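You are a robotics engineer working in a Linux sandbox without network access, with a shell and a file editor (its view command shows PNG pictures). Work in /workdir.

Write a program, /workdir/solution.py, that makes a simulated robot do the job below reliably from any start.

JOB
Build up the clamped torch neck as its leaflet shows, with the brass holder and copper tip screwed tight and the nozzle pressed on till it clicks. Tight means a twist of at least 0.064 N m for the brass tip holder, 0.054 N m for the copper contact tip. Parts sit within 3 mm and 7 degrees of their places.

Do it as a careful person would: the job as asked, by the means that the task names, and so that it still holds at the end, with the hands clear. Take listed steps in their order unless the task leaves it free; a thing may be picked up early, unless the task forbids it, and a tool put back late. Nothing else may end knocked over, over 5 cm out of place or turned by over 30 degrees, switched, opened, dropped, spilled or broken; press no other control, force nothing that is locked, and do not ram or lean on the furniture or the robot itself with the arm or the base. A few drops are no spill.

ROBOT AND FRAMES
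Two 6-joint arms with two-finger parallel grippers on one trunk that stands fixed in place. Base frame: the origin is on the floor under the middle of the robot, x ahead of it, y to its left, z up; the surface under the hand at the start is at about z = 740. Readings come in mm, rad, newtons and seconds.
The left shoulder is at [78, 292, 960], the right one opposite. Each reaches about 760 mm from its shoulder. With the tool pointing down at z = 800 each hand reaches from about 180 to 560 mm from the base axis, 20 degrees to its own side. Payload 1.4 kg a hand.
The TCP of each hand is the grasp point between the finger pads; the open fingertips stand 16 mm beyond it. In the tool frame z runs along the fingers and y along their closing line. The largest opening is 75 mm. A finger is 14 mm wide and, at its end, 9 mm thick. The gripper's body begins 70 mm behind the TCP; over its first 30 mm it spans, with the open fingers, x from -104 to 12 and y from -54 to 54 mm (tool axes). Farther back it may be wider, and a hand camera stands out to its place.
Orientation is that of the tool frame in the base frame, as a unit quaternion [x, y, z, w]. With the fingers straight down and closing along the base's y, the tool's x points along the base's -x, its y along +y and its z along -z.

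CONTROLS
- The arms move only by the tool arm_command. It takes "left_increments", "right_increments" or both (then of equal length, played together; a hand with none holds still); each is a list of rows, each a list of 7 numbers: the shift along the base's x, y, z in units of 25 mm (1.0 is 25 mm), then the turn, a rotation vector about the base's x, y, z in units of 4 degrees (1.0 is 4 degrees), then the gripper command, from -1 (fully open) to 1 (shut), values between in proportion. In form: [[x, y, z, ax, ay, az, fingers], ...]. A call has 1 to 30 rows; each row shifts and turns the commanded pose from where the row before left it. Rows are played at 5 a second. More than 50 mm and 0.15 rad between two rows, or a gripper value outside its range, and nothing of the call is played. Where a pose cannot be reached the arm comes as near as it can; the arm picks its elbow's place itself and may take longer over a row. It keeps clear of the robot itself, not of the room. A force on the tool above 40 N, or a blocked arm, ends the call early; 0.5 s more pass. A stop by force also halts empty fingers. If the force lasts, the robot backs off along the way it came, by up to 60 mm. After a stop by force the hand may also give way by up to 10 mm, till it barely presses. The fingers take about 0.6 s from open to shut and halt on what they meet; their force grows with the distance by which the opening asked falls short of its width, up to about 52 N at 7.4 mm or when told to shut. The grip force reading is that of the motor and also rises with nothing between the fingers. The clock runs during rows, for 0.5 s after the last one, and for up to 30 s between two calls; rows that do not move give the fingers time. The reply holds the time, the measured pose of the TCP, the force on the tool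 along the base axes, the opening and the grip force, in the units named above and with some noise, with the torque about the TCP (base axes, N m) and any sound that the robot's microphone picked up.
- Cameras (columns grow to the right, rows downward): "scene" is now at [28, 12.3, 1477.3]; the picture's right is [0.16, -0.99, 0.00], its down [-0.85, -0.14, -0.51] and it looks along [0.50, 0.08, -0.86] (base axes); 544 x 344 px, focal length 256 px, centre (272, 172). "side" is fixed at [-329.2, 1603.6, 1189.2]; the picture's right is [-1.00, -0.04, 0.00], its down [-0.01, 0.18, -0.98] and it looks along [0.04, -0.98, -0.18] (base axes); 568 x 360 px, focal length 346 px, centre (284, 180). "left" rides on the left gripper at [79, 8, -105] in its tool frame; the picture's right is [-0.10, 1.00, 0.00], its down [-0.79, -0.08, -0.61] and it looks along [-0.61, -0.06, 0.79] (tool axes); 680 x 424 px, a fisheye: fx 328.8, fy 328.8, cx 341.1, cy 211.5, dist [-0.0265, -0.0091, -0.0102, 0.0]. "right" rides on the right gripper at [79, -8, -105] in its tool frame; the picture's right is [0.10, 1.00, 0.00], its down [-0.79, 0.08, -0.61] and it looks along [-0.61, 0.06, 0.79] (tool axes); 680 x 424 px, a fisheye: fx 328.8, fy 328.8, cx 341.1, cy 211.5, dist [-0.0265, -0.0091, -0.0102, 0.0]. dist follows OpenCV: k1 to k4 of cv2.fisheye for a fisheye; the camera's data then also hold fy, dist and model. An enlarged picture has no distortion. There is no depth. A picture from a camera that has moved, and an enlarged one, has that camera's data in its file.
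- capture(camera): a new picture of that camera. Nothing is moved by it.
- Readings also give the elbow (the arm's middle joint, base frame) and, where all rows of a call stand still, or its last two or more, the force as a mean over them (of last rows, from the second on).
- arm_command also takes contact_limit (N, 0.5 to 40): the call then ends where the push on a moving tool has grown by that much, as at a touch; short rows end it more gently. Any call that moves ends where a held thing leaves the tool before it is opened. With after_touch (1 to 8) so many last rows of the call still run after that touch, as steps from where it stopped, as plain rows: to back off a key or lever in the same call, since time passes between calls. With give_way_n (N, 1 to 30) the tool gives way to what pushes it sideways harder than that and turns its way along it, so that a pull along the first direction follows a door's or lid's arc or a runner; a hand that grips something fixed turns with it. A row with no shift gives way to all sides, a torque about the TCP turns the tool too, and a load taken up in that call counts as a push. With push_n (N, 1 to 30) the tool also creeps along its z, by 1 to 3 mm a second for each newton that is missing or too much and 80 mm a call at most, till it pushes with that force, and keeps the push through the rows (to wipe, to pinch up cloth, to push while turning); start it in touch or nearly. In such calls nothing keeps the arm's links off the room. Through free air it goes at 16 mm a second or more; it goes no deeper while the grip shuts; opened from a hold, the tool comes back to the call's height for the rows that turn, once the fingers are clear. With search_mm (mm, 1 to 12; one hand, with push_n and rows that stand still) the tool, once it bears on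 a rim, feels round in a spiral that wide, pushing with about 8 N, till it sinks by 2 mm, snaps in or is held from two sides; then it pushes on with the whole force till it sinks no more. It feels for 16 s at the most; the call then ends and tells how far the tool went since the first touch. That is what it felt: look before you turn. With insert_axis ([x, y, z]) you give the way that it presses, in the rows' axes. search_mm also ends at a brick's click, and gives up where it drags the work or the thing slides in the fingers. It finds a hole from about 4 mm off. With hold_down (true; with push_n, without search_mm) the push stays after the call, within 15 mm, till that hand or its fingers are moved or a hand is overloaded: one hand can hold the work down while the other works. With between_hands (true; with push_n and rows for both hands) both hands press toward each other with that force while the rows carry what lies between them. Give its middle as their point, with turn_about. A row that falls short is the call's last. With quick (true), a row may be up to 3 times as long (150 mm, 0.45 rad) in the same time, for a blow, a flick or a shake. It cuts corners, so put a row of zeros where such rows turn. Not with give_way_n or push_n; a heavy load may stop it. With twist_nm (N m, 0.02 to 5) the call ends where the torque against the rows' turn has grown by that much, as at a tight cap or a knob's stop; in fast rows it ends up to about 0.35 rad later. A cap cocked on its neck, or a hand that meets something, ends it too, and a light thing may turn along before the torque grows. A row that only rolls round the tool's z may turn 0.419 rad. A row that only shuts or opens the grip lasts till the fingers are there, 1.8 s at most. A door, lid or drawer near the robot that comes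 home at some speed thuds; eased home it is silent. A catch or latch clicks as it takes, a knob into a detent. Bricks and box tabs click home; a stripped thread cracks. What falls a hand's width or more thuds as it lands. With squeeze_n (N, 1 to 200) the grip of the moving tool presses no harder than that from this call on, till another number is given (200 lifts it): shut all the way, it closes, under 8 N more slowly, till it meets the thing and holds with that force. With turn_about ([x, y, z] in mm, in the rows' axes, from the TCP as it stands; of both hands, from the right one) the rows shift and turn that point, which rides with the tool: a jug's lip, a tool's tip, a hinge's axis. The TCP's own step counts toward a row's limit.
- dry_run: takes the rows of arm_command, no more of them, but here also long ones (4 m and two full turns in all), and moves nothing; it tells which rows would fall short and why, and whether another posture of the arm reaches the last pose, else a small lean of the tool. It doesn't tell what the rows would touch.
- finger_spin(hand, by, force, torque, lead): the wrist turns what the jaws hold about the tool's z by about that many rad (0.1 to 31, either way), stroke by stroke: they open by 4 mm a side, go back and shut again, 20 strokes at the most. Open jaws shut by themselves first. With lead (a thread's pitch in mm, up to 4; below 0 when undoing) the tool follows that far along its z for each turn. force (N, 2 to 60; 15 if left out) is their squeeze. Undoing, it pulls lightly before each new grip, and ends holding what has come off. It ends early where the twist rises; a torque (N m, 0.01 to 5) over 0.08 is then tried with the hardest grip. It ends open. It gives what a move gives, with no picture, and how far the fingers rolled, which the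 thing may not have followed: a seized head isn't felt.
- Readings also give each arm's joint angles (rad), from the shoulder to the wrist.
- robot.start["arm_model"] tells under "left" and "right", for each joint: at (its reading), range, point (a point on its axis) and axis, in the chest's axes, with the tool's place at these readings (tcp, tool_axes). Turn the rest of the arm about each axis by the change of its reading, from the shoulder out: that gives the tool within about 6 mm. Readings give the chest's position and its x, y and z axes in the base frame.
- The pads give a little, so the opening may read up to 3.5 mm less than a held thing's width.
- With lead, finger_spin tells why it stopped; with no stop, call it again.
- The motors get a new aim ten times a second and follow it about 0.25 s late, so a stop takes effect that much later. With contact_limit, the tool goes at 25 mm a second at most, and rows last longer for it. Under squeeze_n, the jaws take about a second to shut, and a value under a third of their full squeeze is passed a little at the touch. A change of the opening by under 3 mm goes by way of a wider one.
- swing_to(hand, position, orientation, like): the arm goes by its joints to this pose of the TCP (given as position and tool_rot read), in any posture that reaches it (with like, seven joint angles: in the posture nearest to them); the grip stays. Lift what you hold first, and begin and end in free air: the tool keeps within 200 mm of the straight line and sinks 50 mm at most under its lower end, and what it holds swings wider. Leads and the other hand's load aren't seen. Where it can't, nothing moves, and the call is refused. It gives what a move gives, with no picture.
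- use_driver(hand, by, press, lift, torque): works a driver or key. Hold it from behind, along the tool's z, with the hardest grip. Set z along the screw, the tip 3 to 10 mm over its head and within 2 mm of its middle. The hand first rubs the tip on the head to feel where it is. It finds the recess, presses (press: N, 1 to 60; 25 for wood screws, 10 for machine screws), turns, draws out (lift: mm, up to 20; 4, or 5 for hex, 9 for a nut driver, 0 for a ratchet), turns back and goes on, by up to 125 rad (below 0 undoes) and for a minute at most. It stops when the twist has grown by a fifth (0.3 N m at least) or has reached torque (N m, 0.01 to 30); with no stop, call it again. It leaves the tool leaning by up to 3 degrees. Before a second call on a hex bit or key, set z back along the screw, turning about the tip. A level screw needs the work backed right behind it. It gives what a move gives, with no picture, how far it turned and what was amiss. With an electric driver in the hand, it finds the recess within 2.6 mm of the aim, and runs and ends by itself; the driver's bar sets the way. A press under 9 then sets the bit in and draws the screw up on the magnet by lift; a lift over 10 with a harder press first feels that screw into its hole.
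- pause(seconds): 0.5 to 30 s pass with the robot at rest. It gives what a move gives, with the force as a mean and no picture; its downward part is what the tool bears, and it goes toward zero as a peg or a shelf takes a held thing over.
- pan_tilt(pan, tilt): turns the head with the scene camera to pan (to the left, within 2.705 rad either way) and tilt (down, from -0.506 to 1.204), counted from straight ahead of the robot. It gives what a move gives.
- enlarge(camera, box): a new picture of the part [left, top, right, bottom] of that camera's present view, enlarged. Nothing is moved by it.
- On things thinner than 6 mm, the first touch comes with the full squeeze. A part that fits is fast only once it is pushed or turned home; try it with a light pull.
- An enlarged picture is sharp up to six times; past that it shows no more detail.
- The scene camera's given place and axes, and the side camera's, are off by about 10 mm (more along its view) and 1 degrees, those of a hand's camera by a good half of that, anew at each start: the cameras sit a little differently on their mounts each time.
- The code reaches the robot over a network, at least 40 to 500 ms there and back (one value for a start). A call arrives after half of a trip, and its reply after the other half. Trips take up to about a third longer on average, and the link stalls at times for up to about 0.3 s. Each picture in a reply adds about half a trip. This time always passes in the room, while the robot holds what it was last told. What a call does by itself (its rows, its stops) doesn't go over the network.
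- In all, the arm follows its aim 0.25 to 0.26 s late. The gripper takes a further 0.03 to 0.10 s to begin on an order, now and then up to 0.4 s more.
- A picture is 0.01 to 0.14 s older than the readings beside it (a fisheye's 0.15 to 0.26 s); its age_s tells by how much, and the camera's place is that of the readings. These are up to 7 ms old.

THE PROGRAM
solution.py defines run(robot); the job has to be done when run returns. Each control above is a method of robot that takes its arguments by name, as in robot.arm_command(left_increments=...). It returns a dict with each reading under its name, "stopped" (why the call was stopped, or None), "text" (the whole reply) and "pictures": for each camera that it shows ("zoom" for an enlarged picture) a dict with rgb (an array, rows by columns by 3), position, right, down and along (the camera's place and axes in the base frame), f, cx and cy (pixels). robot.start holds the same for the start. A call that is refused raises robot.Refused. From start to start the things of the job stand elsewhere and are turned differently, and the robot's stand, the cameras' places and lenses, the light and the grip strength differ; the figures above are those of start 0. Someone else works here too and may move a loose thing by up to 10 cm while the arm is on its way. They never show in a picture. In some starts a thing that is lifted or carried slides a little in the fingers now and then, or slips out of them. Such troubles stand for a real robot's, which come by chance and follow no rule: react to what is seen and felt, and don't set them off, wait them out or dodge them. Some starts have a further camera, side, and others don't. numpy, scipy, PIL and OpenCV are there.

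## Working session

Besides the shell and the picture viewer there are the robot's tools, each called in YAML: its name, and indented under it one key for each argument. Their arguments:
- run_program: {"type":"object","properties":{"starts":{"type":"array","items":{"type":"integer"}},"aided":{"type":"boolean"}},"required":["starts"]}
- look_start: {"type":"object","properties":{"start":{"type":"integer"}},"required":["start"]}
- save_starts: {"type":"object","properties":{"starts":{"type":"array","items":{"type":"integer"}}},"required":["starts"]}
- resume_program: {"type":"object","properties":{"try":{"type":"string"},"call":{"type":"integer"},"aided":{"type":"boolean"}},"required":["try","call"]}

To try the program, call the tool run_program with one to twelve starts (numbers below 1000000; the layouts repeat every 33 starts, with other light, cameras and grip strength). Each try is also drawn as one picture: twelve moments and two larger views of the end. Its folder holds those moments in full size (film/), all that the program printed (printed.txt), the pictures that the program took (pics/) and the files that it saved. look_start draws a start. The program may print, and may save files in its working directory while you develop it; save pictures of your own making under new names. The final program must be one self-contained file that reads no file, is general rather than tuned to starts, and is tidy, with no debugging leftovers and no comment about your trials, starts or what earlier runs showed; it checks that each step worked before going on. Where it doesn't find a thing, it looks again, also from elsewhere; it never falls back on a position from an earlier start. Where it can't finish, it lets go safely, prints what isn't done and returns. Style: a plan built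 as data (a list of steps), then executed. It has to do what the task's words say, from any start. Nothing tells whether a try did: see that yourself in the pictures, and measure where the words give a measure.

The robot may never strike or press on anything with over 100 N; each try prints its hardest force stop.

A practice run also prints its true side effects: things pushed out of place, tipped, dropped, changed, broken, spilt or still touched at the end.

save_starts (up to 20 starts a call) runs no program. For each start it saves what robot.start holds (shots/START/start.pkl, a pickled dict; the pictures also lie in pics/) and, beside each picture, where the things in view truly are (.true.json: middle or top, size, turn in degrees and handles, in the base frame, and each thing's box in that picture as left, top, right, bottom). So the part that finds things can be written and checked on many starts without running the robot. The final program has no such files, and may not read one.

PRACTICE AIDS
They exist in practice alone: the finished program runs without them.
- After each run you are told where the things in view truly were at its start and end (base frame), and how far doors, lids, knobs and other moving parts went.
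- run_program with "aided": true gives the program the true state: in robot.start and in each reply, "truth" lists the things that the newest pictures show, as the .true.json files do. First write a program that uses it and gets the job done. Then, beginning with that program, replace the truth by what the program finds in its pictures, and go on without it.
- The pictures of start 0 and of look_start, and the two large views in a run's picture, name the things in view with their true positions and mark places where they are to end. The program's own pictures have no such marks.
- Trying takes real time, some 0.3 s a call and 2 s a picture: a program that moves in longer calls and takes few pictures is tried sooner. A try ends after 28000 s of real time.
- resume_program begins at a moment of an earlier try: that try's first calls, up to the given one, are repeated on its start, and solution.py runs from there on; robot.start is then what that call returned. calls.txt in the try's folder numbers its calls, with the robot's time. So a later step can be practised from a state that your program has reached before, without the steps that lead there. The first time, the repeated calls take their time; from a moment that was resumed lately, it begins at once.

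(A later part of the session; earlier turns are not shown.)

```bash
cd /workdir; cat src/e_bench.py src/j_grasp.py
```

```text
# ---------------------------------------------------------------- the parts, the bench, and what to keep clear of

TABLE, NECK_HEIGHT = 740.0, 143.0
FINGER_SPHERES = 64     # how many of a hand's spheres come before those of its body


class Trouble(Exception):
    """A step did not work out."""


class NoWay(Trouble):
    """An arm cannot get there; it has not moved."""


def lying(towards, tilt=np.pi / 2):
    """The attitude of a part that is tipped over towards a heading."""
    return rotation(towards * UP) @ rotation([0, tilt, 0])


@dataclass(eq=False)
class Part:
    """A part of the torch. Its frame sits in the middle of its foot, with z along its axis."""
    name: str
    shape: object
    width: float
    length: float
    band: tuple         # the stretch of its length that has the full width
    low: float          # how far over its foot the fingertips grip it best
    tint: tuple         # log(red / green) and log(green / blue) against the table's grey
    reversible: bool    # whether it looks the same with either end down
    mouth: float        # where its foot meets what it goes on; this and the next are heights over the neck's top face
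    loose: float        # where it comes to rest by its own weight
    seat: float         # where it ends
    way: tuple          # how its foot goes on, as (mm forwards, mm over the mouth, degrees leaning back)
    pose: np.ndarray = None     # where it was last seen; None while it is held or lost
    lifted: bool = False
    mounted: bool = False
    end_known: bool = False     # whether it has turned out that only this end of it will do as its foot
    tried: list = field(default_factory=list)   # hand poses with which it has been fetched
    letdowns: list = field(default_factory=list)    # places where it seemed to be but could not be had

    @property
    def radius(self):
        return self.width / 2 / (np.cos(30 * DEG) if self.shape is HOLDER else 1)

    def span(self, hold):
        """The least and the most that it measures between the fingers, with this pose in their frame."""
        return (self.length, self.length) if abs(hold[1, 2]) > 0.7 else (self.width, 2 * self.radius)

    def middle(self, pose):
        return carry(pose, [0, 0, self.length / 2])

    def about(self, middle, R):
        """The pose with this middle and attitude."""
        return frame(middle - R[:, 2] * self.length / 2, R)

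    def end_for_end(self, pose):
        return pose @ frame(self.length * UP, FINGERS_DOWN)

    def lose(self):
        self.letdowns.append(self.middle(self.pose))
        self.pose = None

    def ends(self, pose):
        return carry(pose, [[0, 0, 0], [0, 0, self.length]])

    def skin(self, depth=0.0):
        """Points just under the outer surface."""
        rim = circle(1, 0, 1)[2] * (self.width / 2 - depth)
        return np.vstack([rim + z * UP for z in np.linspace(self.band[0] + depth, self.band[1] - depth, 4)])

    def spheres(self):
        size = min(self.radius, self.length / 2, 6.0)
        rim = circle(1, 0, 1)[2][::2] * (self.radius - size)
        heights = np.linspace(size, self.length - size, int(self.length / 10) + 2)
        return np.array([np.r_[p + z * UP, size] for z in heights for p in rim])

    def depth(self, R):
        """How far its lowest point is below its middle, in this attitude."""
        return -((np.vstack([self.skin(), self.ends(frame())]) - self.length / 2 * UP) @ R[2]).min()

    def level(self, R):
        """The attitude made exactly upright, or exactly lying with x downwards, if it nearly is."""
        axis = R[:, 2]
        if abs(axis[2]) < 0.1:
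            return lying(heading(axis))
        return swing(axis, np.sign(axis[2]) * UP) @ R if abs(axis[2]) > 0.99 else R

    def spins(self):
        """Turns about its axis that change its outline."""
        return [rotation(a * DEG * UP) for a in ((0, 20, -20) if self.shape is HOLDER else (0,))]

    def attitudes(self, tilt):
        """The ways in which it can rest with its axis at this angle from the vertical."""
        if tilt == 0:
            return self.spins() + [FINGERS_DOWN] * (self.shape is NOZZLE)
        headings = range(0, 180 if tilt == 90 and self.reversible else 360, 15 if tilt == 90 else 24)
        return [lying(a * DEG, tilt * DEG) for a in headings]


def hand_spheres(gap, sign):
    """Spheres (x, y, z, radius) that fill the fingers, the gripper's body and its camera, in the tool frame."""
    spheres = []
    for z, r in zip((14.5, 11, 7, 2, -4, -12, -22, -34, -47, -60), (1.6, 2, 2.4, 2.9, 3.4, 4.3, 6.2, 8.5, 11, 13)):
        far = -96 if z == -60 else 1.03 * z - 21.5 + 1.4 * r
        spheres += [(x, side * (gap / 2 + r), z, r) for x in np.linspace(7 - r, far, 4) for side in (1, -1)]
    spheres += [(x, y, z, 19) for x in np.linspace(-88, -4, 5) for y in np.linspace(-38, 38, 4) for z in (-86, -112)]
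    spheres += [(84, -8 * sign, -112, 24), (55, -4 * sign, -122, 18), (25, 0, -125, 22), (-44, 0, -160, 48)]
    return np.array(spheres, float)


def placed(spheres, pose):
    return np.c_[carry(pose, spheres[:, :3]), spheres[:, 3]]


def outside(beyond):
    return np.linalg.norm(np.maximum(beyond, 0), axis=1) + np.minimum(beyond.max(1), 0)


def to_box(points, middle, half):
    return outside(abs(points - middle) - half)


def to_cylinder(points, radius, low, high):
    x, y, z = points.T
    return outside(np.c_[np.hypot(x, y) - radius, np.maximum(low - z, z - high)])


def to_rod(points, a, b, radius):
    a, along = np.array(a), np.subtract(b, a)
    nearest = a + np.clip((points - a) @ along / (along @ along), 0, 1)[:, None] * along
    return np.linalg.norm(points - nearest, axis=1) - radius


class Bench:
    """What is known of the bench: the neck's frame (x towards the leaflet), the peg board and the parts."""
    PEGS = ((-125, 8.7, 26), (0, 8.5, 18), (60, 6, 20), (125, 2.7, 18))
    ROBOT_STAND = frame([50, 0, 798])
    LEADS = ((-120, -700, -143), (125, 394, 22))

    def __init__(self, parts):
        self.parts, self.neck, self.board = parts, None, None

    @property
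    def top(self):
        return self.neck[:3, 3]

    @property
    def summit(self):
        """How high the neck's stud, or the highest part on it, stands over its top face."""
        return max([8.0] + [part.loose + part.length for part in self.parts if part.mounted])

    def spots(self, xs, ys):
        """Points on the table, from distances behind the neck and to its left."""
        return carry(self.neck, [[x, y, -NECK_HEIGHT] for x in xs for y in ys])

    def inland(self, points):
        """How far points are from the table's front edge and its left one, over which a part could roll."""
        x, y, _ = carry(inverse(self.neck), points).T
        return np.minimum(x + 272, 235 - y)

    def stack(self, shown=None):
        """The neck with the parts that are on it."""
        return Stack([(NECK, frame())] + [(part.shape, inverse(self.neck) @ part.pose)
                                          for part in self.parts if part.mounted], shown)

    def scenery(self, neck=True):
        """Everything known that can hide something, as (shape, pose)."""
        things = [(PLATE, self.neck), (NECK, self.neck)] * neck + [(BOARD, self.board)]
        things += [(part.shape, part.pose) for part in self.parts if neck or not part.mounted]
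        return [thing for thing in things if thing[1] is not None]

    def hidden(self, part, pose, eye):
        """The share of a part that other things hide from an eye."""
        things = Stack(self.scenery() + [(STAND, self.ROBOT_STAND)])
        return things.hides(carry(pose, part.skin(1.0)[::3]), eye, skip=part.shape).mean()

    def floor(self, point, R):
        """The height of what a part stands on that has its middle over this point; a leaning one reaches the table."""
        if 0.1 < abs(R[2, 2]) < 0.97:
            return TABLE
        if self.board is not None and (abs(carry(inverse(self.board), point)[:2]) < BOARD.limits[:2]).all():
            return TABLE + BOARD.length
        return TABLE + Plate.THICK * (abs(carry(inverse(self.neck), point) - Plate.CENTRE)[:2] < Plate.HALF).all()

    def distances(self, points, ignore=()):
        """The distance of each point from the nearest solid thing other than the table."""
        local = carry(inverse(self.neck), points)
        found = [to_box(points, carry(self.ROBOT_STAND, STAND.length / 2 * UP), STAND.limits[[0, 1, 4]] / [1, 1, 2]),
                 to_box(local, *self.LEADS), to_box(local, Plate.CENTRE, np.r_[Plate.HALF, Plate.THICK]),
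                 to_cylinder(abs(local - Plate.CENTRE) - Plate.BOLT, 4.6, 0, 3.5)]
        found += [to_rod(local, *rod) for rod in Plate.BODY]
        if NECK not in ignore:
            found += [to_cylinder(local, r, -52, top) for r, top in ((13.5, -28), (10, 0), (3, 8))]
        if self.board is not None:
            local = carry(inverse(self.board), points)
            found.append(to_box(local, 0, BOARD.limits[[0, 1, 4]]))
            found += [to_cylinder(local - [x, 0, 0], r, 0, top) for x, r, top in self.PEGS]
        found += [to_cylinder(carry(inverse(part.pose), points), part.radius, 0, part.length)
                  for part in self.parts if part.pose is not None and part.shape not in ignore]
        return np.min(found, 0) - 0.8

    def clearance(self, spheres, ignore=()):
        return (np.minimum(self.distances(spheres[:, :3], ignore), spheres[:, 2] - TABLE) - spheres[:, 3]).min()

    def intrusion(self, spheres):
        """How deep spheres reach into the bench's back row, where the leaflet and the welding sets stand."""
        x, y, z = carry(inverse(self.neck), spheres[:, :3]).T
        height, r = z + NECK_HEIGHT, spheres[:, 3]
        leaflet = np.min([x - 35 - 0.45 * height, 275 - height, 240 - y], 0) + r
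        welders = np.min([x - 20, -240 - y, 320 - height], 0) + r
        return max(0.0, leaflet.max(), welders.max())


# ---------------------------------------------------------------- choosing how to grip and where to set down

FINGERTIP = np.array([[7, 0, 16], [-5, 0, 16]])
SPARE_REACH = 0.06
CLOSE_LOOK = 14.0   # how far short of its grip the hand takes a last look
PUSHING_GAP = 2.0
WORKING_LEANS = (45, 38, 30, 20, 52, 60, 68, 76)
BITES = (12, 8, 5.5, 4.2)
OTHER_LEANS = (10, 0, -15, -30, -45, -60, 90, 105, 120, 135)


@dataclass
class Grasp:
    """A hand's pose on a part that rests on the bench."""
    cost: float
    foot: np.ndarray
    hand: np.ndarray
    hover: np.ndarray
    opening: float


def grip(spin, lean, low, bite=12.0):
    """The fingers in a part's frame: low is their tips' height over its foot, bite their reach past its axis."""
    R = leaning(0, lean)
    tips = FINGERTIP @ R.T
    return spun(spin) @ frame([bite - tips[:, 0].max(), 0, low - tips[:, 2].min()], R)


def within_pads(x, z):
    """How far a point of the tool frame is inside the pads' outline."""
    return np.min([7 - x, 16 - z, 0.7 * (21 + x - z), z + 12], 0)


def purchase(part, hand):
    """How many mm of a part's length lie well between the pads."""
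    x, _, z = carry(inverse(hand), np.arange(*part.band)[:, None] * UP).T
    return np.clip(within_pads(x, z) / 2.5, 0, 1).sum()


def poised(hold, foot):
    """The hand pose that has its part's foot in this frame, the fingers leaning towards the frame's x."""
    hand = inverse(hold)
    return foot @ spun(np.pi / 2 - heading(hand[:3, 1])) @ hand


def stance(arm, part, hold):
    """The reach that an arm has to spare in putting a held part on, and the best frame for it on the neck's top."""
    bench, body, found = arm.bench, hand_spheres(30, arm.chain.sign)[FINGER_SPHERES:], []
    steepest = rotation([0, -max(key[2] for key in part.way) * DEG, 0])
    feet = [frame((bench.summit + 20) * UP), frame(part.mouth * UP, steepest), frame(part.loose * UP)]
    for turn in (0, 15, -15, 30, -30, 45, -45):
        base = spun(arm.outward(bench.top) + turn * DEG, bench.top)
        hands = [poised(hold, base @ foot) for foot in feet]
        room = min(bench.clearance(placed(body, hand)) for hand in hands)
        found.append((min(arm.reach(*hands), 0.25, (room - 6) / 50) - abs(turn) / 1500, base))
    return max(found, key=lambda item: item[0])


def over_table(hand, spheres=hand_spheres(10, 0)):
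    """Whether a hand points downwards and is wholly above the table."""
    return hand[2, 2] < -0.2 and (spheres[:, :3] @ hand[2, :3] - spheres[:, 3]).min() + hand[2, 3] > TABLE


def weigh(arm, part, foot, hand, cost=0.0, graze=0.0):
    """The grasp with this hand pose on a resting part; None if the hand cannot see it, come in or lift it."""
    def room(gap, poses, ignore=()):
        spheres = hand_spheres(gap, arm.chain.sign)
        spheres[:, 3] += 0.05 * np.maximum(np.hypot(spheres[:, 0], spheres[:, 2] - 14) - 5, 0)
        return arm.bench.clearance(np.vstack([placed(spheres, pose) for pose in poses]), ignore) + graze

    if not over_table(hand) or arm.reach(hand) < SPARE_REACH:
        return None
    least, most = part.span(inverse(hand) @ foot)
    if room(least, [raised(hand, lift) for lift in (0, 15, 35)], [part.shape]) < 0:
        return None
    hover = backed(hand, 30)
    while to_cylinder(carry(inverse(foot) @ hover, FINGERTIP), part.radius, 0, part.length).min() < 16:
        hover = backed(hover, 6)
    reach, found = arm.reach(hand, hover, raised(hand, 35)), []
    for opening in most + np.array([14, 10, 7]):
        spare = room(opening, [raised(hand, 4), backed(hand, 10), backed(hand, 20), hover])
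        if reach > SPARE_REACH and min(spare, room(opening, [hand])) >= 0:
            found.append(Grasp(cost + 20 * max(0, 0.3 - reach) + 3 * max(0, 4 - spare), foot, hand, hover, opening))
    if not found:
        return None
    grasp = min(found, key=lambda grasp: grasp.cost)
    hidden = max(arm.bench.hidden(part, foot, (pose @ arm.mount)[:3, 3]) for pose in (hover, backed(hand, CLOSE_LOOK)))
    crowding = max(arm.crowding(pose) for pose in (hand, hover, raised(hand, 35)))
    grasp.cost += 10 * hidden + crowding / 3
    return grasp if hidden < 0.6 and crowding < CROWDED else None


def side_grips(part, leans, bites=BITES, step=15):
    """Hand poses in a part's frame that span its width, with their costs; each lean is given with its own cost."""
    grips = []
    for lean, higher, bite in product(leans, (0, 1.2, 3, 7, 14, 28), bites):
        hand = grip(0, lean * DEG, part.low + higher, bite)
        length = purchase(part, hand)
        cost = leans[lean] + higher / 3 + (12 - bite) / 4 + max(0, 8 - length)
        for spin in np.arange(0, 360, step) * DEG if length > 3 else ():
            off_flats = abs(wrapped(spin - 30 * DEG, 60 * DEG)) * (part.shape is HOLDER)
            grips.append((cost + 5 * off_flats, spun(spin) @ hand))
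    return grips


def end_grips(part):
    """Hand poses in a part's frame that span its length, with their costs."""
    grips = []
    for x, z in product(np.arange(-8, 8, 1.8), (8, 11, 13.2, 14.6, 16, 17.5)):
        if within_pads(x, z) > max(-2, 4.5 - part.radius) and part.length < WIDE_OPEN - 14:
            for spin, way in product(range(0, 360, 15), (1, -1)):
                R = rotation(spin * DEG * UP) @ rotation([way * np.pi / 2, 0, 0])
                grips.append((6 - within_pads(x, z), frame(part.length / 2 * UP - R @ [x, 0, z], R)))
    return grips


def spare_grips(part):
    """Sets of grips that serve to take a part elsewhere, the firmest first, and how far they may graze things."""
    leans = WORKING_LEANS + OTHER_LEANS
    yield [side_grips(part, {lean: 0}, bites) for lean in leans for bites in (BITES, BITES[-1:])], 0
    yield [end_grips(part)], 0
    for bite, graze in ((4.2, 0), (3, 0), (3, 1.5), (2, 2.5)):
        yield [side_grips(part, {lean: 0}, [bite], 5) for lean in leans], graze


def best_grasp(arm, part, pose, grips, near=None, either_end=True, graze=0.0):
    """The cheapest grasp with any of these grips; the hand should be turned like near."""
    feet, options, best = [pose] + (part.reversible and either_end) * [part.end_for_end(pose)], [], None
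    for (cost, hand), foot in product(grips, feet):
        hand = foot @ hand
        if over_table(hand):
            cost += 0 if near is None else 4 * angle_between(hand, near)
            cost += sum(5 * np.exp(-(angle_between(hand, other) / 0.4) ** 2) for other in part.tried)
            options.append((cost, pose if part.end_known else foot, hand))
    for cost, foot, hand in sorted(options, key=lambda option: option[0]):
        if best is not None and cost >= best.cost:
            break
        grasp = weigh(arm, part, foot, hand, cost, graze)
        if grasp is not None and (best is None or grasp.cost < best.cost):
            best = grasp
    return best


def working_leans(arm, part):
    """The leans of a grip with which an arm can put a part on the neck, and their costs."""
    spare = {lean: stance(arm, part, inverse(grip(0, lean * DEG, part.low)))[0] for lean in WORKING_LEANS}
    return {lean: abs(lean - 45) / 5 + 30 * max(0, 0.2 - reach) for lean, reach in spare.items() if reach > SPARE_REACH}


def free_spots(bench, part):
    """Open places on the table, well apart from one another; the roomiest and safest first."""
    spots, found = bench.spots(range(-220, -55, 10), range(-230, 190, 10)), []
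    room, inland = bench.distances(spots + 10 * UP, [part.shape]), bench.inland(spots)
    merit = np.minimum(room, 45) + np.minimum(inland, 110) / 5 - np.linalg.norm(spots - bench.top, axis=1) / 50
    for k in np.argsort(-merit):
        if room[k] > part.radius + 18 and all(np.linalg.norm(spots[k] - spot) > 60 for spot in found):
            found.append(spots[k])
    return found


def resting_place(arm, part, hold, good=lambda foot: True):
    """The grasp with which a held part can be left at a good place on the table; standing, if that can be done."""
    def roomy(grasp):
        spheres = placed(hand_spheres(grasp.opening, arm.chain.sign), grasp.hand)
        return (arm.bench.distances(spheres[:, :3], [part.shape]) - spheres[:, 3]).min() > 9

    spots = free_spots(arm.bench, part)
    attitudes = [np.eye(3)] + [lying(angle * DEG) for angle in range(0, 360, 45)] + part.reversible * [FINGERS_DOWN]
    for R, spot in product(attitudes, spots):
        foot = part.about(spot + part.depth(R) * UP, R)
        if arm.bench.clearance(placed(part.spheres(), raised(foot, 8)), [part.shape]) > 6:
            feet = [foot @ spun(spin * DEG) for spin in range(0, 360, 15)]
            found = [grasp for turn in feet if (grasp := weigh(arm, part, turn, turn @ inverse(hold))) and roomy(grasp)]
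            if found and good(foot):
                return min(found, key=lambda grasp: grasp.cost)
    return None


def plan_fetch(arms, part, choice, near=None):
    """Which arm of a choice takes a part, with which grasp, and where it changes its grip if it has to; or None."""
    working = {arm: side_grips(part, working_leans(arm, part)) for arm in arms}

    def direct(arm, pose, near=None):
        return best_grasp(arm, part, pose, working[arm], near, either_end=not part.end_known)

    def cost(option):
        arm, grasp = option
        return grasp.cost + 5 * (not arm.calibrated) + 2 * arms.index(arm)

    options = [(arm, grasp) for arm in choice if (grasp := direct(arm, part.pose, near))]
    if options:
        return *min(options, key=cost), None
    for sets, graze in spare_grips(part):
        options = [(arm, grasp) for arm, grips in product(choice, sets)
                   if (grasp := best_grasp(arm, part, part.pose, grips, near, graze=graze))]
        for arm, grasp in sorted(options, key=cost):
            place = resting_place(arm, part, inverse(grasp.hand) @ grasp.foot,
                                  lambda foot: any(direct(other, foot) for other in arms))
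            if place is not None:
                return arm, grasp, place
    return None


def free_ways(bench, part):
    """Level shifts that take a resting part past everything to where it has more room, the best first."""
    body, found = placed(part.spheres(), part.pose), []

    def room(shift):
        return (bench.distances(body[:, :3] + shift, [part.shape]) - body[:, 3]).min()

    for way, length in product(circle(1, 0, 0.25)[2], (30, 60, 90)):
        end, least = part.middle(part.pose) + way * length, min(room(way * step) for step in range(5, length + 1, 5))
        if least > min(room(0), 0) - 1 and bench.inland(end) > 45:
            rolling = np.linalg.norm(np.cross(way, part.pose[:3, 2])) * (abs(part.pose[2, 2]) < 0.1)
            handy = min(-carry(inverse(bench.neck), end)[0], 100) + min(bench.inland(end), 100)
            found.append((min(room(way * length), 15) - length / 15 - 6 * rolling + handy / 5, way * length))
    return [shift for _, shift in sorted(found, key=lambda item: -item[0])]


def can_push(arm, part, start, shift):
    """Whether the shut fingers can see a part, come in to a pose beside it and move on by a shift."""
    bench, spheres = arm.bench, hand_spheres(PUSHING_GAP, arm.chain.sign)
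    coming = [backed(start, back) for back in (0, 12, 24, 36)]
    pushing = [frame(shift * share) @ start for share in np.linspace(0.2, 1, 5)]
    return (all(bench.clearance(placed(spheres, pose)) > 0.5 for pose in coming)
            and all(bench.clearance(placed(spheres, pose), [part.shape]) > 0.5 for pose in pushing)
            and arm.reach(*coming, *pushing) > SPARE_REACH and max(map(arm.crowding, coming + pushing)) < CROWDED
            and bench.hidden(part, part.pose, (coming[-1] @ arm.mount)[:3, 3]) < 0.6)


def plan_push(arms, part):
    """For a part that cannot be gripped: an arm, where its shut fingers start, and the shift that pushes it clear."""
    middle, R, hands = part.middle(part.pose), part.pose[:3, :3], []
    for arm, lean, turn, roll in product(arms, (45, 35, 55, 15), (0, 25, -25, 50, -50), (0, 45, -45, 90, -90)):
        attitude = leaning(arm.outward(middle) + turn * DEG, lean * DEG) @ rotation(roll * DEG * UP)
        hands.append((arm, frame(-min(FINGERTIP @ attitude.T, key=lambda tip: tip[2]), attitude)))
    for shift in free_ways(arms[0].bench, part):
        behind = middle - unit(shift) * (part.depth(swing(shift, UP) @ R) + 9) + (4 - part.depth(R)) * UP
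        for arm, hand in hands:
            if can_push(arm, part, frame(behind) @ hand, shift):
                return arm, frame(behind) @ hand, shift
    part.lose()
    raise Trouble(f"the {part.name} can be neither gripped nor pushed clear")
```

```bash
cd /workdir; cat src/k_work.py src/l_job.py
```

```text
# ---------------------------------------------------------------- handling the parts

# Where a part is aimed at each try to put it on, in mm forwards and to the left
AIMS = ((0, 0), (-1.5, 0), (0, 1.2), (0, -1.2), (1.5, 0), (-3, 0), (-1, 2.2), (-1, -2.2), (3, 0), (0, 0))
SEATED = 1.3    # how far over its seat a part that is home may seem to be


def pick_up(arms, arm, part, grasp, place):
    """Looks at a part from close by, grips it and lifts it; gives where to set it down on the way, if need be."""
    arm.shift = np.zeros(3)
    try:
        for _ in range(3):
            arm.opening = grasp.opening
            arm.travel(grasp.hover)
            sight_loose(arm, part, 16)
            fetch = plan_fetch(arms, part, [arm], grasp.hand)
            if fetch is None:
                raise Trouble(f"the {arm.side} hand finds no grip on the {part.name}")
            former, (_, grasp, place) = grasp, fetch
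            if angle_between(former.hand, grasp.hand) < 20 * DEG:
                break
        else:
            raise Trouble(f"it is not clear how the {part.name} lies")
    finally:
        part.tried.append(grasp.hand)
    part.pose, arm.opening = grasp.foot, grasp.opening
    arm.line(grasp.hover, 8, trim=0.5)
    arm.line(backed(grasp.hand, CLOSE_LOOK), 6, trim=0.5)
    sight_loose(arm, part, 5)
    arm.line(backed(grasp.hand, 5), 3, trim=0.5)
    arm.settle(grasp.hand, 2)
    if abs(part.pose[2, 2]) < 0.1 and carry(grasp.hand, FINGERTIP)[:, 2].min() > part.pose[2, 3] - 6:
        arm.touch_down(grasp.hand, 9, 0.0)
    hand = raised(grasp.hand, arm.pose[2, 3] - grasp.hand[2, 3])
    arm.shut(FULL_SQUEEZE)
    arm.load, arm.hold, part.pose, part.lifted = part, inverse(hand) @ part.pose, None, True
    arm.line(raised(grasp.hand, 35), 6, trim=0.5)
    measure_hold(arm)
    return place


def push_clear(arm, part, start, shift):
    """Pushes a part along the bench with the shut fingertips; it has to be looked for after that."""
    arm.shift, arm.opening = np.zeros(3), 24.0
    arm.travel(backed(start, 36))
    sight_loose(arm, part, 16)
    arm.open(PUSHING_GAP)
    arm.line(backed(start, 5), 3, trim=0.5)
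    arm.settle(start, 2)
    part.pose = None
    arm.line(frame(shift) @ arm.aim, 2)
    arm.withdraw(backed(frame(-6 * unit(shift)) @ arm.aim, 45))


def set_down(arm, place):
    """Lowers the held part at a place till the table takes it, and leaves it there."""
    part, arm.shift = arm.load, np.zeros(3)
    arm.travel(raised(place.hand, 35))
    if not arm.holds(part):
        raise Trouble(f"the {part.name} is no longer between the fingers")
    see_hold(arm)
    R = (place.hand @ arm.hold)[:3, :3]
    place.foot = frame(place.foot[:3, 3], swing(R[:, 2], place.foot[:3, 2]) @ R)
    place.hand = place.foot @ inverse(arm.hold)
    arm.settle(raised(place.hand, 12), 4)
    arm.touch_down(place.hand, 14, 0.5)
    arm.open(place.opening)
    part.pose = frame(place.foot[:3, 3], part.level(place.foot[:3, :3]))
    arm.withdraw(backed(arm.aim, 10 + np.linalg.norm(difference(place.hover, place.hand)[:3])))


def check_hold(arm):
    """Makes sure that the held part can be put on as it lies in the fingers; gives the frame to do it in."""
    reach, base = stance(arm, arm.load, arm.hold)
    if reach < 0 or purchase(arm.load, inverse(arm.hold)) < 2:
        raise Trouble(f"the {arm.load.name} lies badly in the fingers")
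    return base


def take_bearings(arm):
    sight_neck(arm)
    measure_hold(arm)
    check_hold(arm)


def put_on(arm):
    """Feels the held part on to the neck, lowers it till it rests and lets go."""
    part, bench, arm.shift = arm.load, arm.bench, np.zeros(3)
    base = check_hold(arm)

    def at(forward, height, tilt=0.0, left=0.0):
        return poised(arm.hold, base @ frame([forward, left, part.mouth + height], rotation([0, -tilt * DEG, 0])))

    def foot():
        return (inverse(base) @ arm.pose @ arm.hold)[:3, 3] - part.mouth * UP

    arm.travel(at(0, bench.summit + 20 - part.mouth))
    for height in (bench.summit + 8 - part.mouth, 9):
        take_bearings(arm)
        arm.line(at(0, height), 4, trim=0.5)
    rest = part.loose - part.mouth
    for ahead, left in AIMS:
        way = np.add(part.way, [ahead, 0, 0])
        arm.line(at(*way[0] + [0, 4, 0], left), 3, trim=0.5)
        take_bearings(arm)
        arm.line(at(*way[0], left), 1.2, trim=np.array([0.5, 0.5, 0.9, 0.5, 0.5, 0.5]))
        arm.follow([at(*key, left) for a, b in zip(way, way[1:])
                    for key in np.linspace(a, b, int(max(abs(b - a) / [1.2, 1.2, 2.5])) + 2)[1:]])
        if foot()[2] < way[-1, 1] / 2 + 0.5 and np.hypot(*foot()[:2]) < 5:
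            arm.follow([at(0, height) for height in np.linspace(way[-1, 1], rest, int(abs(rest - way[-1, 1]) / 2) + 2)])
            measure_hold(arm)
            if foot()[2] < min(rest + 5, rest / 2):
                break
        forward, left, _ = foot()
        arm.line(at(forward, 8, 0, left), 2)
    else:
        raise Trouble(f"the {part.name} does not go on")
    part.pose = spun(heading((arm.pose @ arm.hold)[:3, 0]), bench.top + part.loose * UP)
    part.mounted = True
    arm.open(2 * part.radius + 14)
    arm.withdraw(backed(arm.aim, 45))
    sight_mounted(arm, part)


class Wrench:
    """A hand at a part on the neck; it turns about the neck's axis, and angles count from the middle of its sweep."""
    STROKE, PITCH = 60 * DEG, 1.0

    def __init__(self, arm, part, higher, leans, sweep):
        self.arm, self.part, self.sweep, self.low = arm, part, sweep, part.low + higher
        self.height, self.angle, self.opening = part.pose[2, 3] - arm.bench.top[2], 0.0, 2 * part.radius + 12
        arm.opening, arm.shift = self.opening, np.zeros(3)
        body, found = hand_spheres(30, arm.chain.sign)[FINGER_SPHERES:], []
        for (rank, self.lean), turn in product(enumerate(leans), np.arange(-20, 21, 10) * DEG):
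            self.centre = arm.outward(arm.bench.top) + turn
            hands = [self.hand(angle) for angle in (-sweep, 0, sweep)]
            room = min(arm.bench.clearance(placed(body, hand)) for hand in hands)
            merit = min(arm.reach(*hands), 0.13, (room - 6) / 50) - rank / 100 - abs(turn) / 100
            found.append((merit, self.lean, self.centre))
        _, self.lean, self.centre = max(found)

    def hand(self, angle, down=0.0):
        foot = frame(self.arm.bench.top + (self.height - down) * UP)
        return foot @ grip(self.centre + angle, self.lean * DEG, self.low)

    def come_near(self):
        goal = self.hand(self.angle)
        if angle_between(self.arm.aim, goal) > 5 * DEG or np.linalg.norm(difference(self.arm.aim, goal)[:3]) > 55:
            self.arm.travel(backed(goal, 45))

    def sight(self):
        """Measures the part, and leaves the open fingers round it; gives how far it is over its seat."""
        self.come_near()
        self.height = sight_mounted(self.arm, self.part)
        self.come_near()
        self.arm.line(self.hand(self.angle), 6, trim=0.5)
        return self.height - self.part.seat

    def turn(self, angle, down=0.0, trim=0.0):
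        angles = np.linspace(self.angle, angle, int(abs(angle - self.angle) / (7.6 * DEG)) + 2)[1:]
        self.angle = angle
        self.arm.follow([self.hand(step, down) for step in angles], trim)

    def shut(self, squeeze):
        self.arm.shut(squeeze)
        if not self.arm.holds(self.part):
            raise Trouble(f"the fingers have missed the {self.part.name}")

    def stroke(self, start, squeeze, length=STROKE, pieces=1, give=np.inf):
        """Grips, turns clockwise and opens; gives the twists felt, and whether the jaws were forced apart by give."""
        self.turn(start, trim=0.5)
        if squeeze:
            self.shut(squeeze)
        narrowest, twists = self.arm.gap, []
        for angle in np.linspace(start, max(start - length, -self.sweep), pieces + 1)[1:]:
            self.turn(angle, down=1.5)
            lever = (self.arm.pose[:3, 3] - self.arm.bench.top) / 1000
            twists.append(self.arm.read("wrist_torque")[2] + np.cross(lever, self.arm.read("force"))[2])
            narrowest = min(narrowest, self.arm.gap)
            if forced := self.arm.gap > narrowest + give:
                break
        if squeeze:
            self.arm.open(self.opening)
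            self.height = max(self.part.seat, self.height - self.PITCH * (start - self.angle) / (2 * np.pi))
        return twists, forced

    def leave(self):
        self.arm.withdraw(backed(self.arm.aim, 45))


def screw_by_flats(arm, part):
    """Screws a hexagon on till it forces the jaws apart and no longer follows them, which takes over 0.1 N m.

    Both its ends look alike, but only one takes the stud: the other slips right down over it and turns freely."""
    wrench, before, free_strokes = Wrench(arm, part, 0, (45, 50, 55, 60), 40 * DEG), None, 0
    for _ in range(10):
        left, yaw = wrench.sight(), heading(part.pose[:3, 0])
        if before is not None and abs(wrapped(yaw - before, 60 * DEG)) < 5 * DEG and left < SEATED:
            return wrench.leave()
        if left < SEATED and free_strokes >= 16:
            part.pose, part.mounted, part.end_known = part.end_for_end(part.pose), False, True
            raise Trouble(f"the {part.name} is upside down")
        start = wrapped(yaw + 20 * DEG - wrench.centre, 60 * DEG) + 10 * DEG
        for count in range(12 if left > 3 else 8):
            near_seat = wrench.height < part.seat + SEATED
            _, forced = wrench.stroke(start, 20, pieces=4 if near_seat else 1, give=0.5)
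            if forced and near_seat:
                break
            start = wrench.angle + wrench.STROKE
        before = yaw if forced and count == 0 else None
        free_strokes = free_strokes + count + 1 if left < SEATED and not forced else 0
    raise Trouble(f"the {part.name} does not come tight")


def screw_by_friction(arm, part, tight):
    """Screws a round part down to its seat, till the hardest grip slips on it at more than the twist called tight."""
    wrench = Wrench(arm, part, 3, (45, 50, 55, 60), 30 * DEG)
    left = wrench.sight()
    for _ in range(6):
        for _ in range(int(6 * max(left, 0) / wrench.PITCH) + 2):
            wrench.stroke(30 * DEG, FULL_SQUEEZE)
        if wrench.sight() < SEATED:
            gripping, idle = ([wrench.stroke(18 * DEG, squeeze, 36 * DEG, 3)[0] for _ in range(4)]
                              for squeeze in (FULL_SQUEEZE, 0))
            twist = np.mean(gripping, 0).max() - np.mean(idle)
            print(f"The {part.name} resists a twist of {twist:.3f} N m.")
            if twist > tight:
                return wrench.leave()
        left = wrench.height - part.seat
    raise Trouble(f"the {part.name} does not come tight")


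def press_home(arm, part):
    """Pushes a part straight down, harder and harder, till it clicks."""
    wrench = Wrench(arm, part, 8, (35, 40, 45, 50, 55, 60), 0.0)
    for _ in range(4):
        left = wrench.sight()
        if left < (2 if "snap" in arm.link.heard else 0.6):
            return wrench.leave()
        wrench.shut(FULL_SQUEEZE)
        start, sunk = arm.pose[2, 3], 0.0
        for force in np.arange(2, 31, 1.5):
            arm.push(wrench.hand(0, sunk), -force * UP)
            sunk = start - arm.pose[2, 3]
            if "snap" in arm.link.heard or sunk > left + 6:
                break
        arm.line(wrench.hand(0, sunk), 4)
        arm.open(wrench.opening)
        part.pose = raised(part.pose, -min(sunk, left))
    raise Trouble(f"the {part.name} does not click home")


# ---------------------------------------------------------------- the job

HOOK_ON = ((-3.5, 4, 15), (-3.5, -1.5, 15), (-0.5, -3, 15), (1.5, -4, 14), (1, -6.5, 6), (0.3, -9, 1))
SLIDE_IN = ((-3, 3, 0), (-3, -1.5, 0), (-1.5, -3.5, 0), (1, -4, 0), (0, -6, 0))
HOOK_OVER = ((-2.5, 4, 10), (-2.5, -1.2, 10), (-0.5, -2.5, 10), (1.5, -3.5, 9), (1, -6.5, 4), (0.3, -9, 1))


def torch_parts():
    """The parts, those that are easiest to tell in a picture first."""
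    return [
        Part("insulator ring", RING, 29, 12, (0, 12), 1.2, (0.83, 0.14), True, 0, -28, -28, HOOK_ON),
        Part("copper contact tip", TIP, 10, 34, (8, 27), 11, (0.56, 0.46), False, 26, 21, 18, SLIDE_IN),
        Part("brass tip holder", HOLDER, 12, 26, (0, 26), 9, (0.17, 0.65), True, 7.85, 3, 0, SLIDE_IN),
        Part("nozzle", NOZZLE, 27, 76, (0, 54), 16, None, False, 24, -5, -16, HOOK_OVER),
        Part("gas diffuser", DIFFUSER, 20, 24, (0, 24), 4, (0.03, 0.06), True, 26, 0, 0, HOOK_ON)]


class Job:
    """The robot at the bench."""
    LIKELY, SURE = 0.55, 0.72   # merits of a find
    NEAR, WIDE = (range(-260, 0, 80), range(-300, 200, 80)), (range(-260, 80, 80), range(-620, 280, 80))

    def __init__(self, robot):
        self.link, self.bench = Link(robot), Bench(torch_parts())
        self.head, self.arms = Head(self.link), [Arm(self.link, side, self.bench) for side in ("left", "right")]

    def rise(self):
        for arm in self.arms:
            arm.rise()

    def survey(self):
        """Finds the neck, and then the parts."""
        bench, head = self.bench, self.head
        for point in (None, [500, 0, TABLE], [400, 450, TABLE], [400, -450, TABLE]):
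            for guess in clamp_guesses(head.glance(point)):
                head.glance(carry(guess, [-90, -50, -NECK_HEIGHT]))
                fit = fit_clamp(head.study(carry(guess, list(product((-70, 70), (-200, 60), (-150, 30))))), guess)
                if fit.score > 0.7:
                    head.error = levelling(head.wide, fit.pose)
                    bench.neck = head.error @ fit.pose
                    self.arms.sort(key=lambda arm: np.linalg.norm(bench.top - arm.chain.shoulder))
                    return self.look_over(self.NEAR)
        raise Trouble("the clamped neck is not in sight")

    def look_over(self, area):
        """Finds the peg board and the loose parts in an area, with the head; gives the merit of each find."""
        bench, places, merits = self.bench, self.bench.spots(*area), {}
        self.head.glance()
        view = self.head.study(np.vstack([places + corner for corner in product((-50, 50), (-50, 50), (0, 60))]))
        board = find_board(view, bench.neck)
        bench.board = bench.board if board is None else board
        finder = Finder(view, bench, 80, 0.7)
        for part in bench.parts:
            if not part.mounted:
                merits[part], pose = finder.find(part, places)
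                if merits[part] > (self.LIKELY if part.pose is None else self.SURE):
                    part.pose = pose
        return merits

    def search(self, part):
        """Looks for a lost part with the head, then on the neck, then from above with the hands' cameras."""
        self.rest()
        best = self.look_over(self.WIDE)[part], part.pose
        if best[0] > self.SURE:
            return
        part.pose = None
        if part.lifted and seek_on_neck(self.take(self.arms[0]), part):
            return
        spots = list(self.bench.spots((-20, -180), (-40, 140, -220, -400)))
        for spot in ([] if best[1] is None else [np.r_[part.middle(best[1])[:2], TABLE]]) + spots:
            if best[0] <= self.SURE:
                best = max(best, self.look_down(part, spot), key=lambda find: find[0])
        if best[0] <= self.LIKELY:
            raise Trouble(f"the {part.name} is nowhere to be seen")
        part.pose = best[1]

    def look_down(self, part, spot):
        """The best (merit, pose) of a part round a spot on the table, as the nearer hand's camera sees it."""
        arm = self.take(min(self.arms, key=lambda arm: np.linalg.norm(spot - arm.chain.shoulder)))
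        arm.shift, arm.opening, turn = np.zeros(3), 10.0, arm.random.uniform(-30, 30)
        beyond = carry(spun(arm.outward(spot) + turn * DEG, spot), [80, 0, 0])
        if not any(face(arm, beyond, turn, lean, 190) for lean in (-10, 10, 30)):
            return 0.0, None
        places = spot + list(product(range(-100, 101, 40), range(-100, 101, 40), (0,)))
        return Finder(arm.look(places, 20), self.bench, 40, 5.0).find(part, places)

    def rest(self, but=None):
        for arm in self.arms:
            if arm is not but:
                arm.rest()

    def take(self, arm):
        """Makes an arm ready for work, with the other one out of its way."""
        self.rest(but=arm)
        if not arm.calibrated:
            calibrate(arm)
        return arm

    def mount(self, part):
        """Fetches a part, pushing it clear or changing the grip on the table if need be, and puts it on the neck."""
        for _ in range(4):
            if part.pose is None:
                self.search(part)
            if part.mounted:
                return
            fetch = plan_fetch(self.arms, part, self.arms)
            if fetch is None:
                arm, start, shift = plan_push(self.arms, part)
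                push_clear(self.take(arm), part, start, shift)
                continue
            arm, grasp, place = fetch
            place = pick_up(self.arms, self.take(arm), part, grasp, place)
            if place is None:
                return put_on(arm)
            set_down(arm, place)
        raise Trouble(f"no good grip has been found on the {part.name}")

    def recover(self):
        """After trouble, gets the hands empty and clear."""
        for arm in self.arms:
            if arm.load is not None and arm.holds(arm.load):
                arm.withdraw(raised(arm.aim, 40))
                place = resting_place(arm, arm.load, arm.hold)
                if place is None:
                    raise Trouble(f"there is no place to put the {arm.load.name} down")
                set_down(arm, place)
            elif abs(arm.q - RAISED)[1:].max() > 0.1:
                arm.open(max(arm.opening, arm.gap + 12))
                arm.withdraw(backed(arm.aim, 40))

    def let_go(self):
        if self.bench.neck is not None:
            self.recover()
            self.rest()

    def do(self, name, fasten=None, *arguments):
        part = next(part for part in self.bench.parts if part.name == name)
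        if not part.mounted:
            self.mount(part)
        if fasten:
            fasten(self.take(self.arms[0]), part, *arguments)

    def attempt(self, action, *arguments):
        """Carries out a step, beginning anew after trouble; gives whether it was done."""
        for count in range(10):
            try:
                if count and self.bench.neck is not None:
                    self.recover()
                action(self, *arguments)
                return True
            except (Trouble, ArithmeticError, LookupError, ValueError, cv2.error) as trouble:
                print(f"Trouble: {trouble}.")
        return False


PLAN = [
    ("raise the arms out of the head's view", Job.rise),
    ("find the neck and the parts", Job.survey),
    ("slide the insulator ring over the neck", Job.do, "insulator ring"),
    ("set the brass tip holder on the stud", Job.do, "brass tip holder"),
    ("screw the brass tip holder tight", Job.do, "brass tip holder", screw_by_flats),
    ("slide the gas diffuser over the holder", Job.do, "gas diffuser"),
    ("set the copper contact tip in the holder", Job.do, "copper contact tip"),
    ("screw the copper contact tip tight", Job.do, "copper contact tip", screw_by_friction, 0.054),
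    ("slide the nozzle over the tip", Job.do, "nozzle"),
    ("press the nozzle on till it clicks", Job.do, "nozzle", press_home),
    ("take the hands away", Job.rest)]


def run(robot):
    job = Job(robot)
    for index, (words, *step) in enumerate(PLAN):
        if not job.attempt(*step):
            job.attempt(Job.let_go)
            print("Not done:", "; ".join(step[0] for step in PLAN[index:]))
            return
        print("Done:", words)
```

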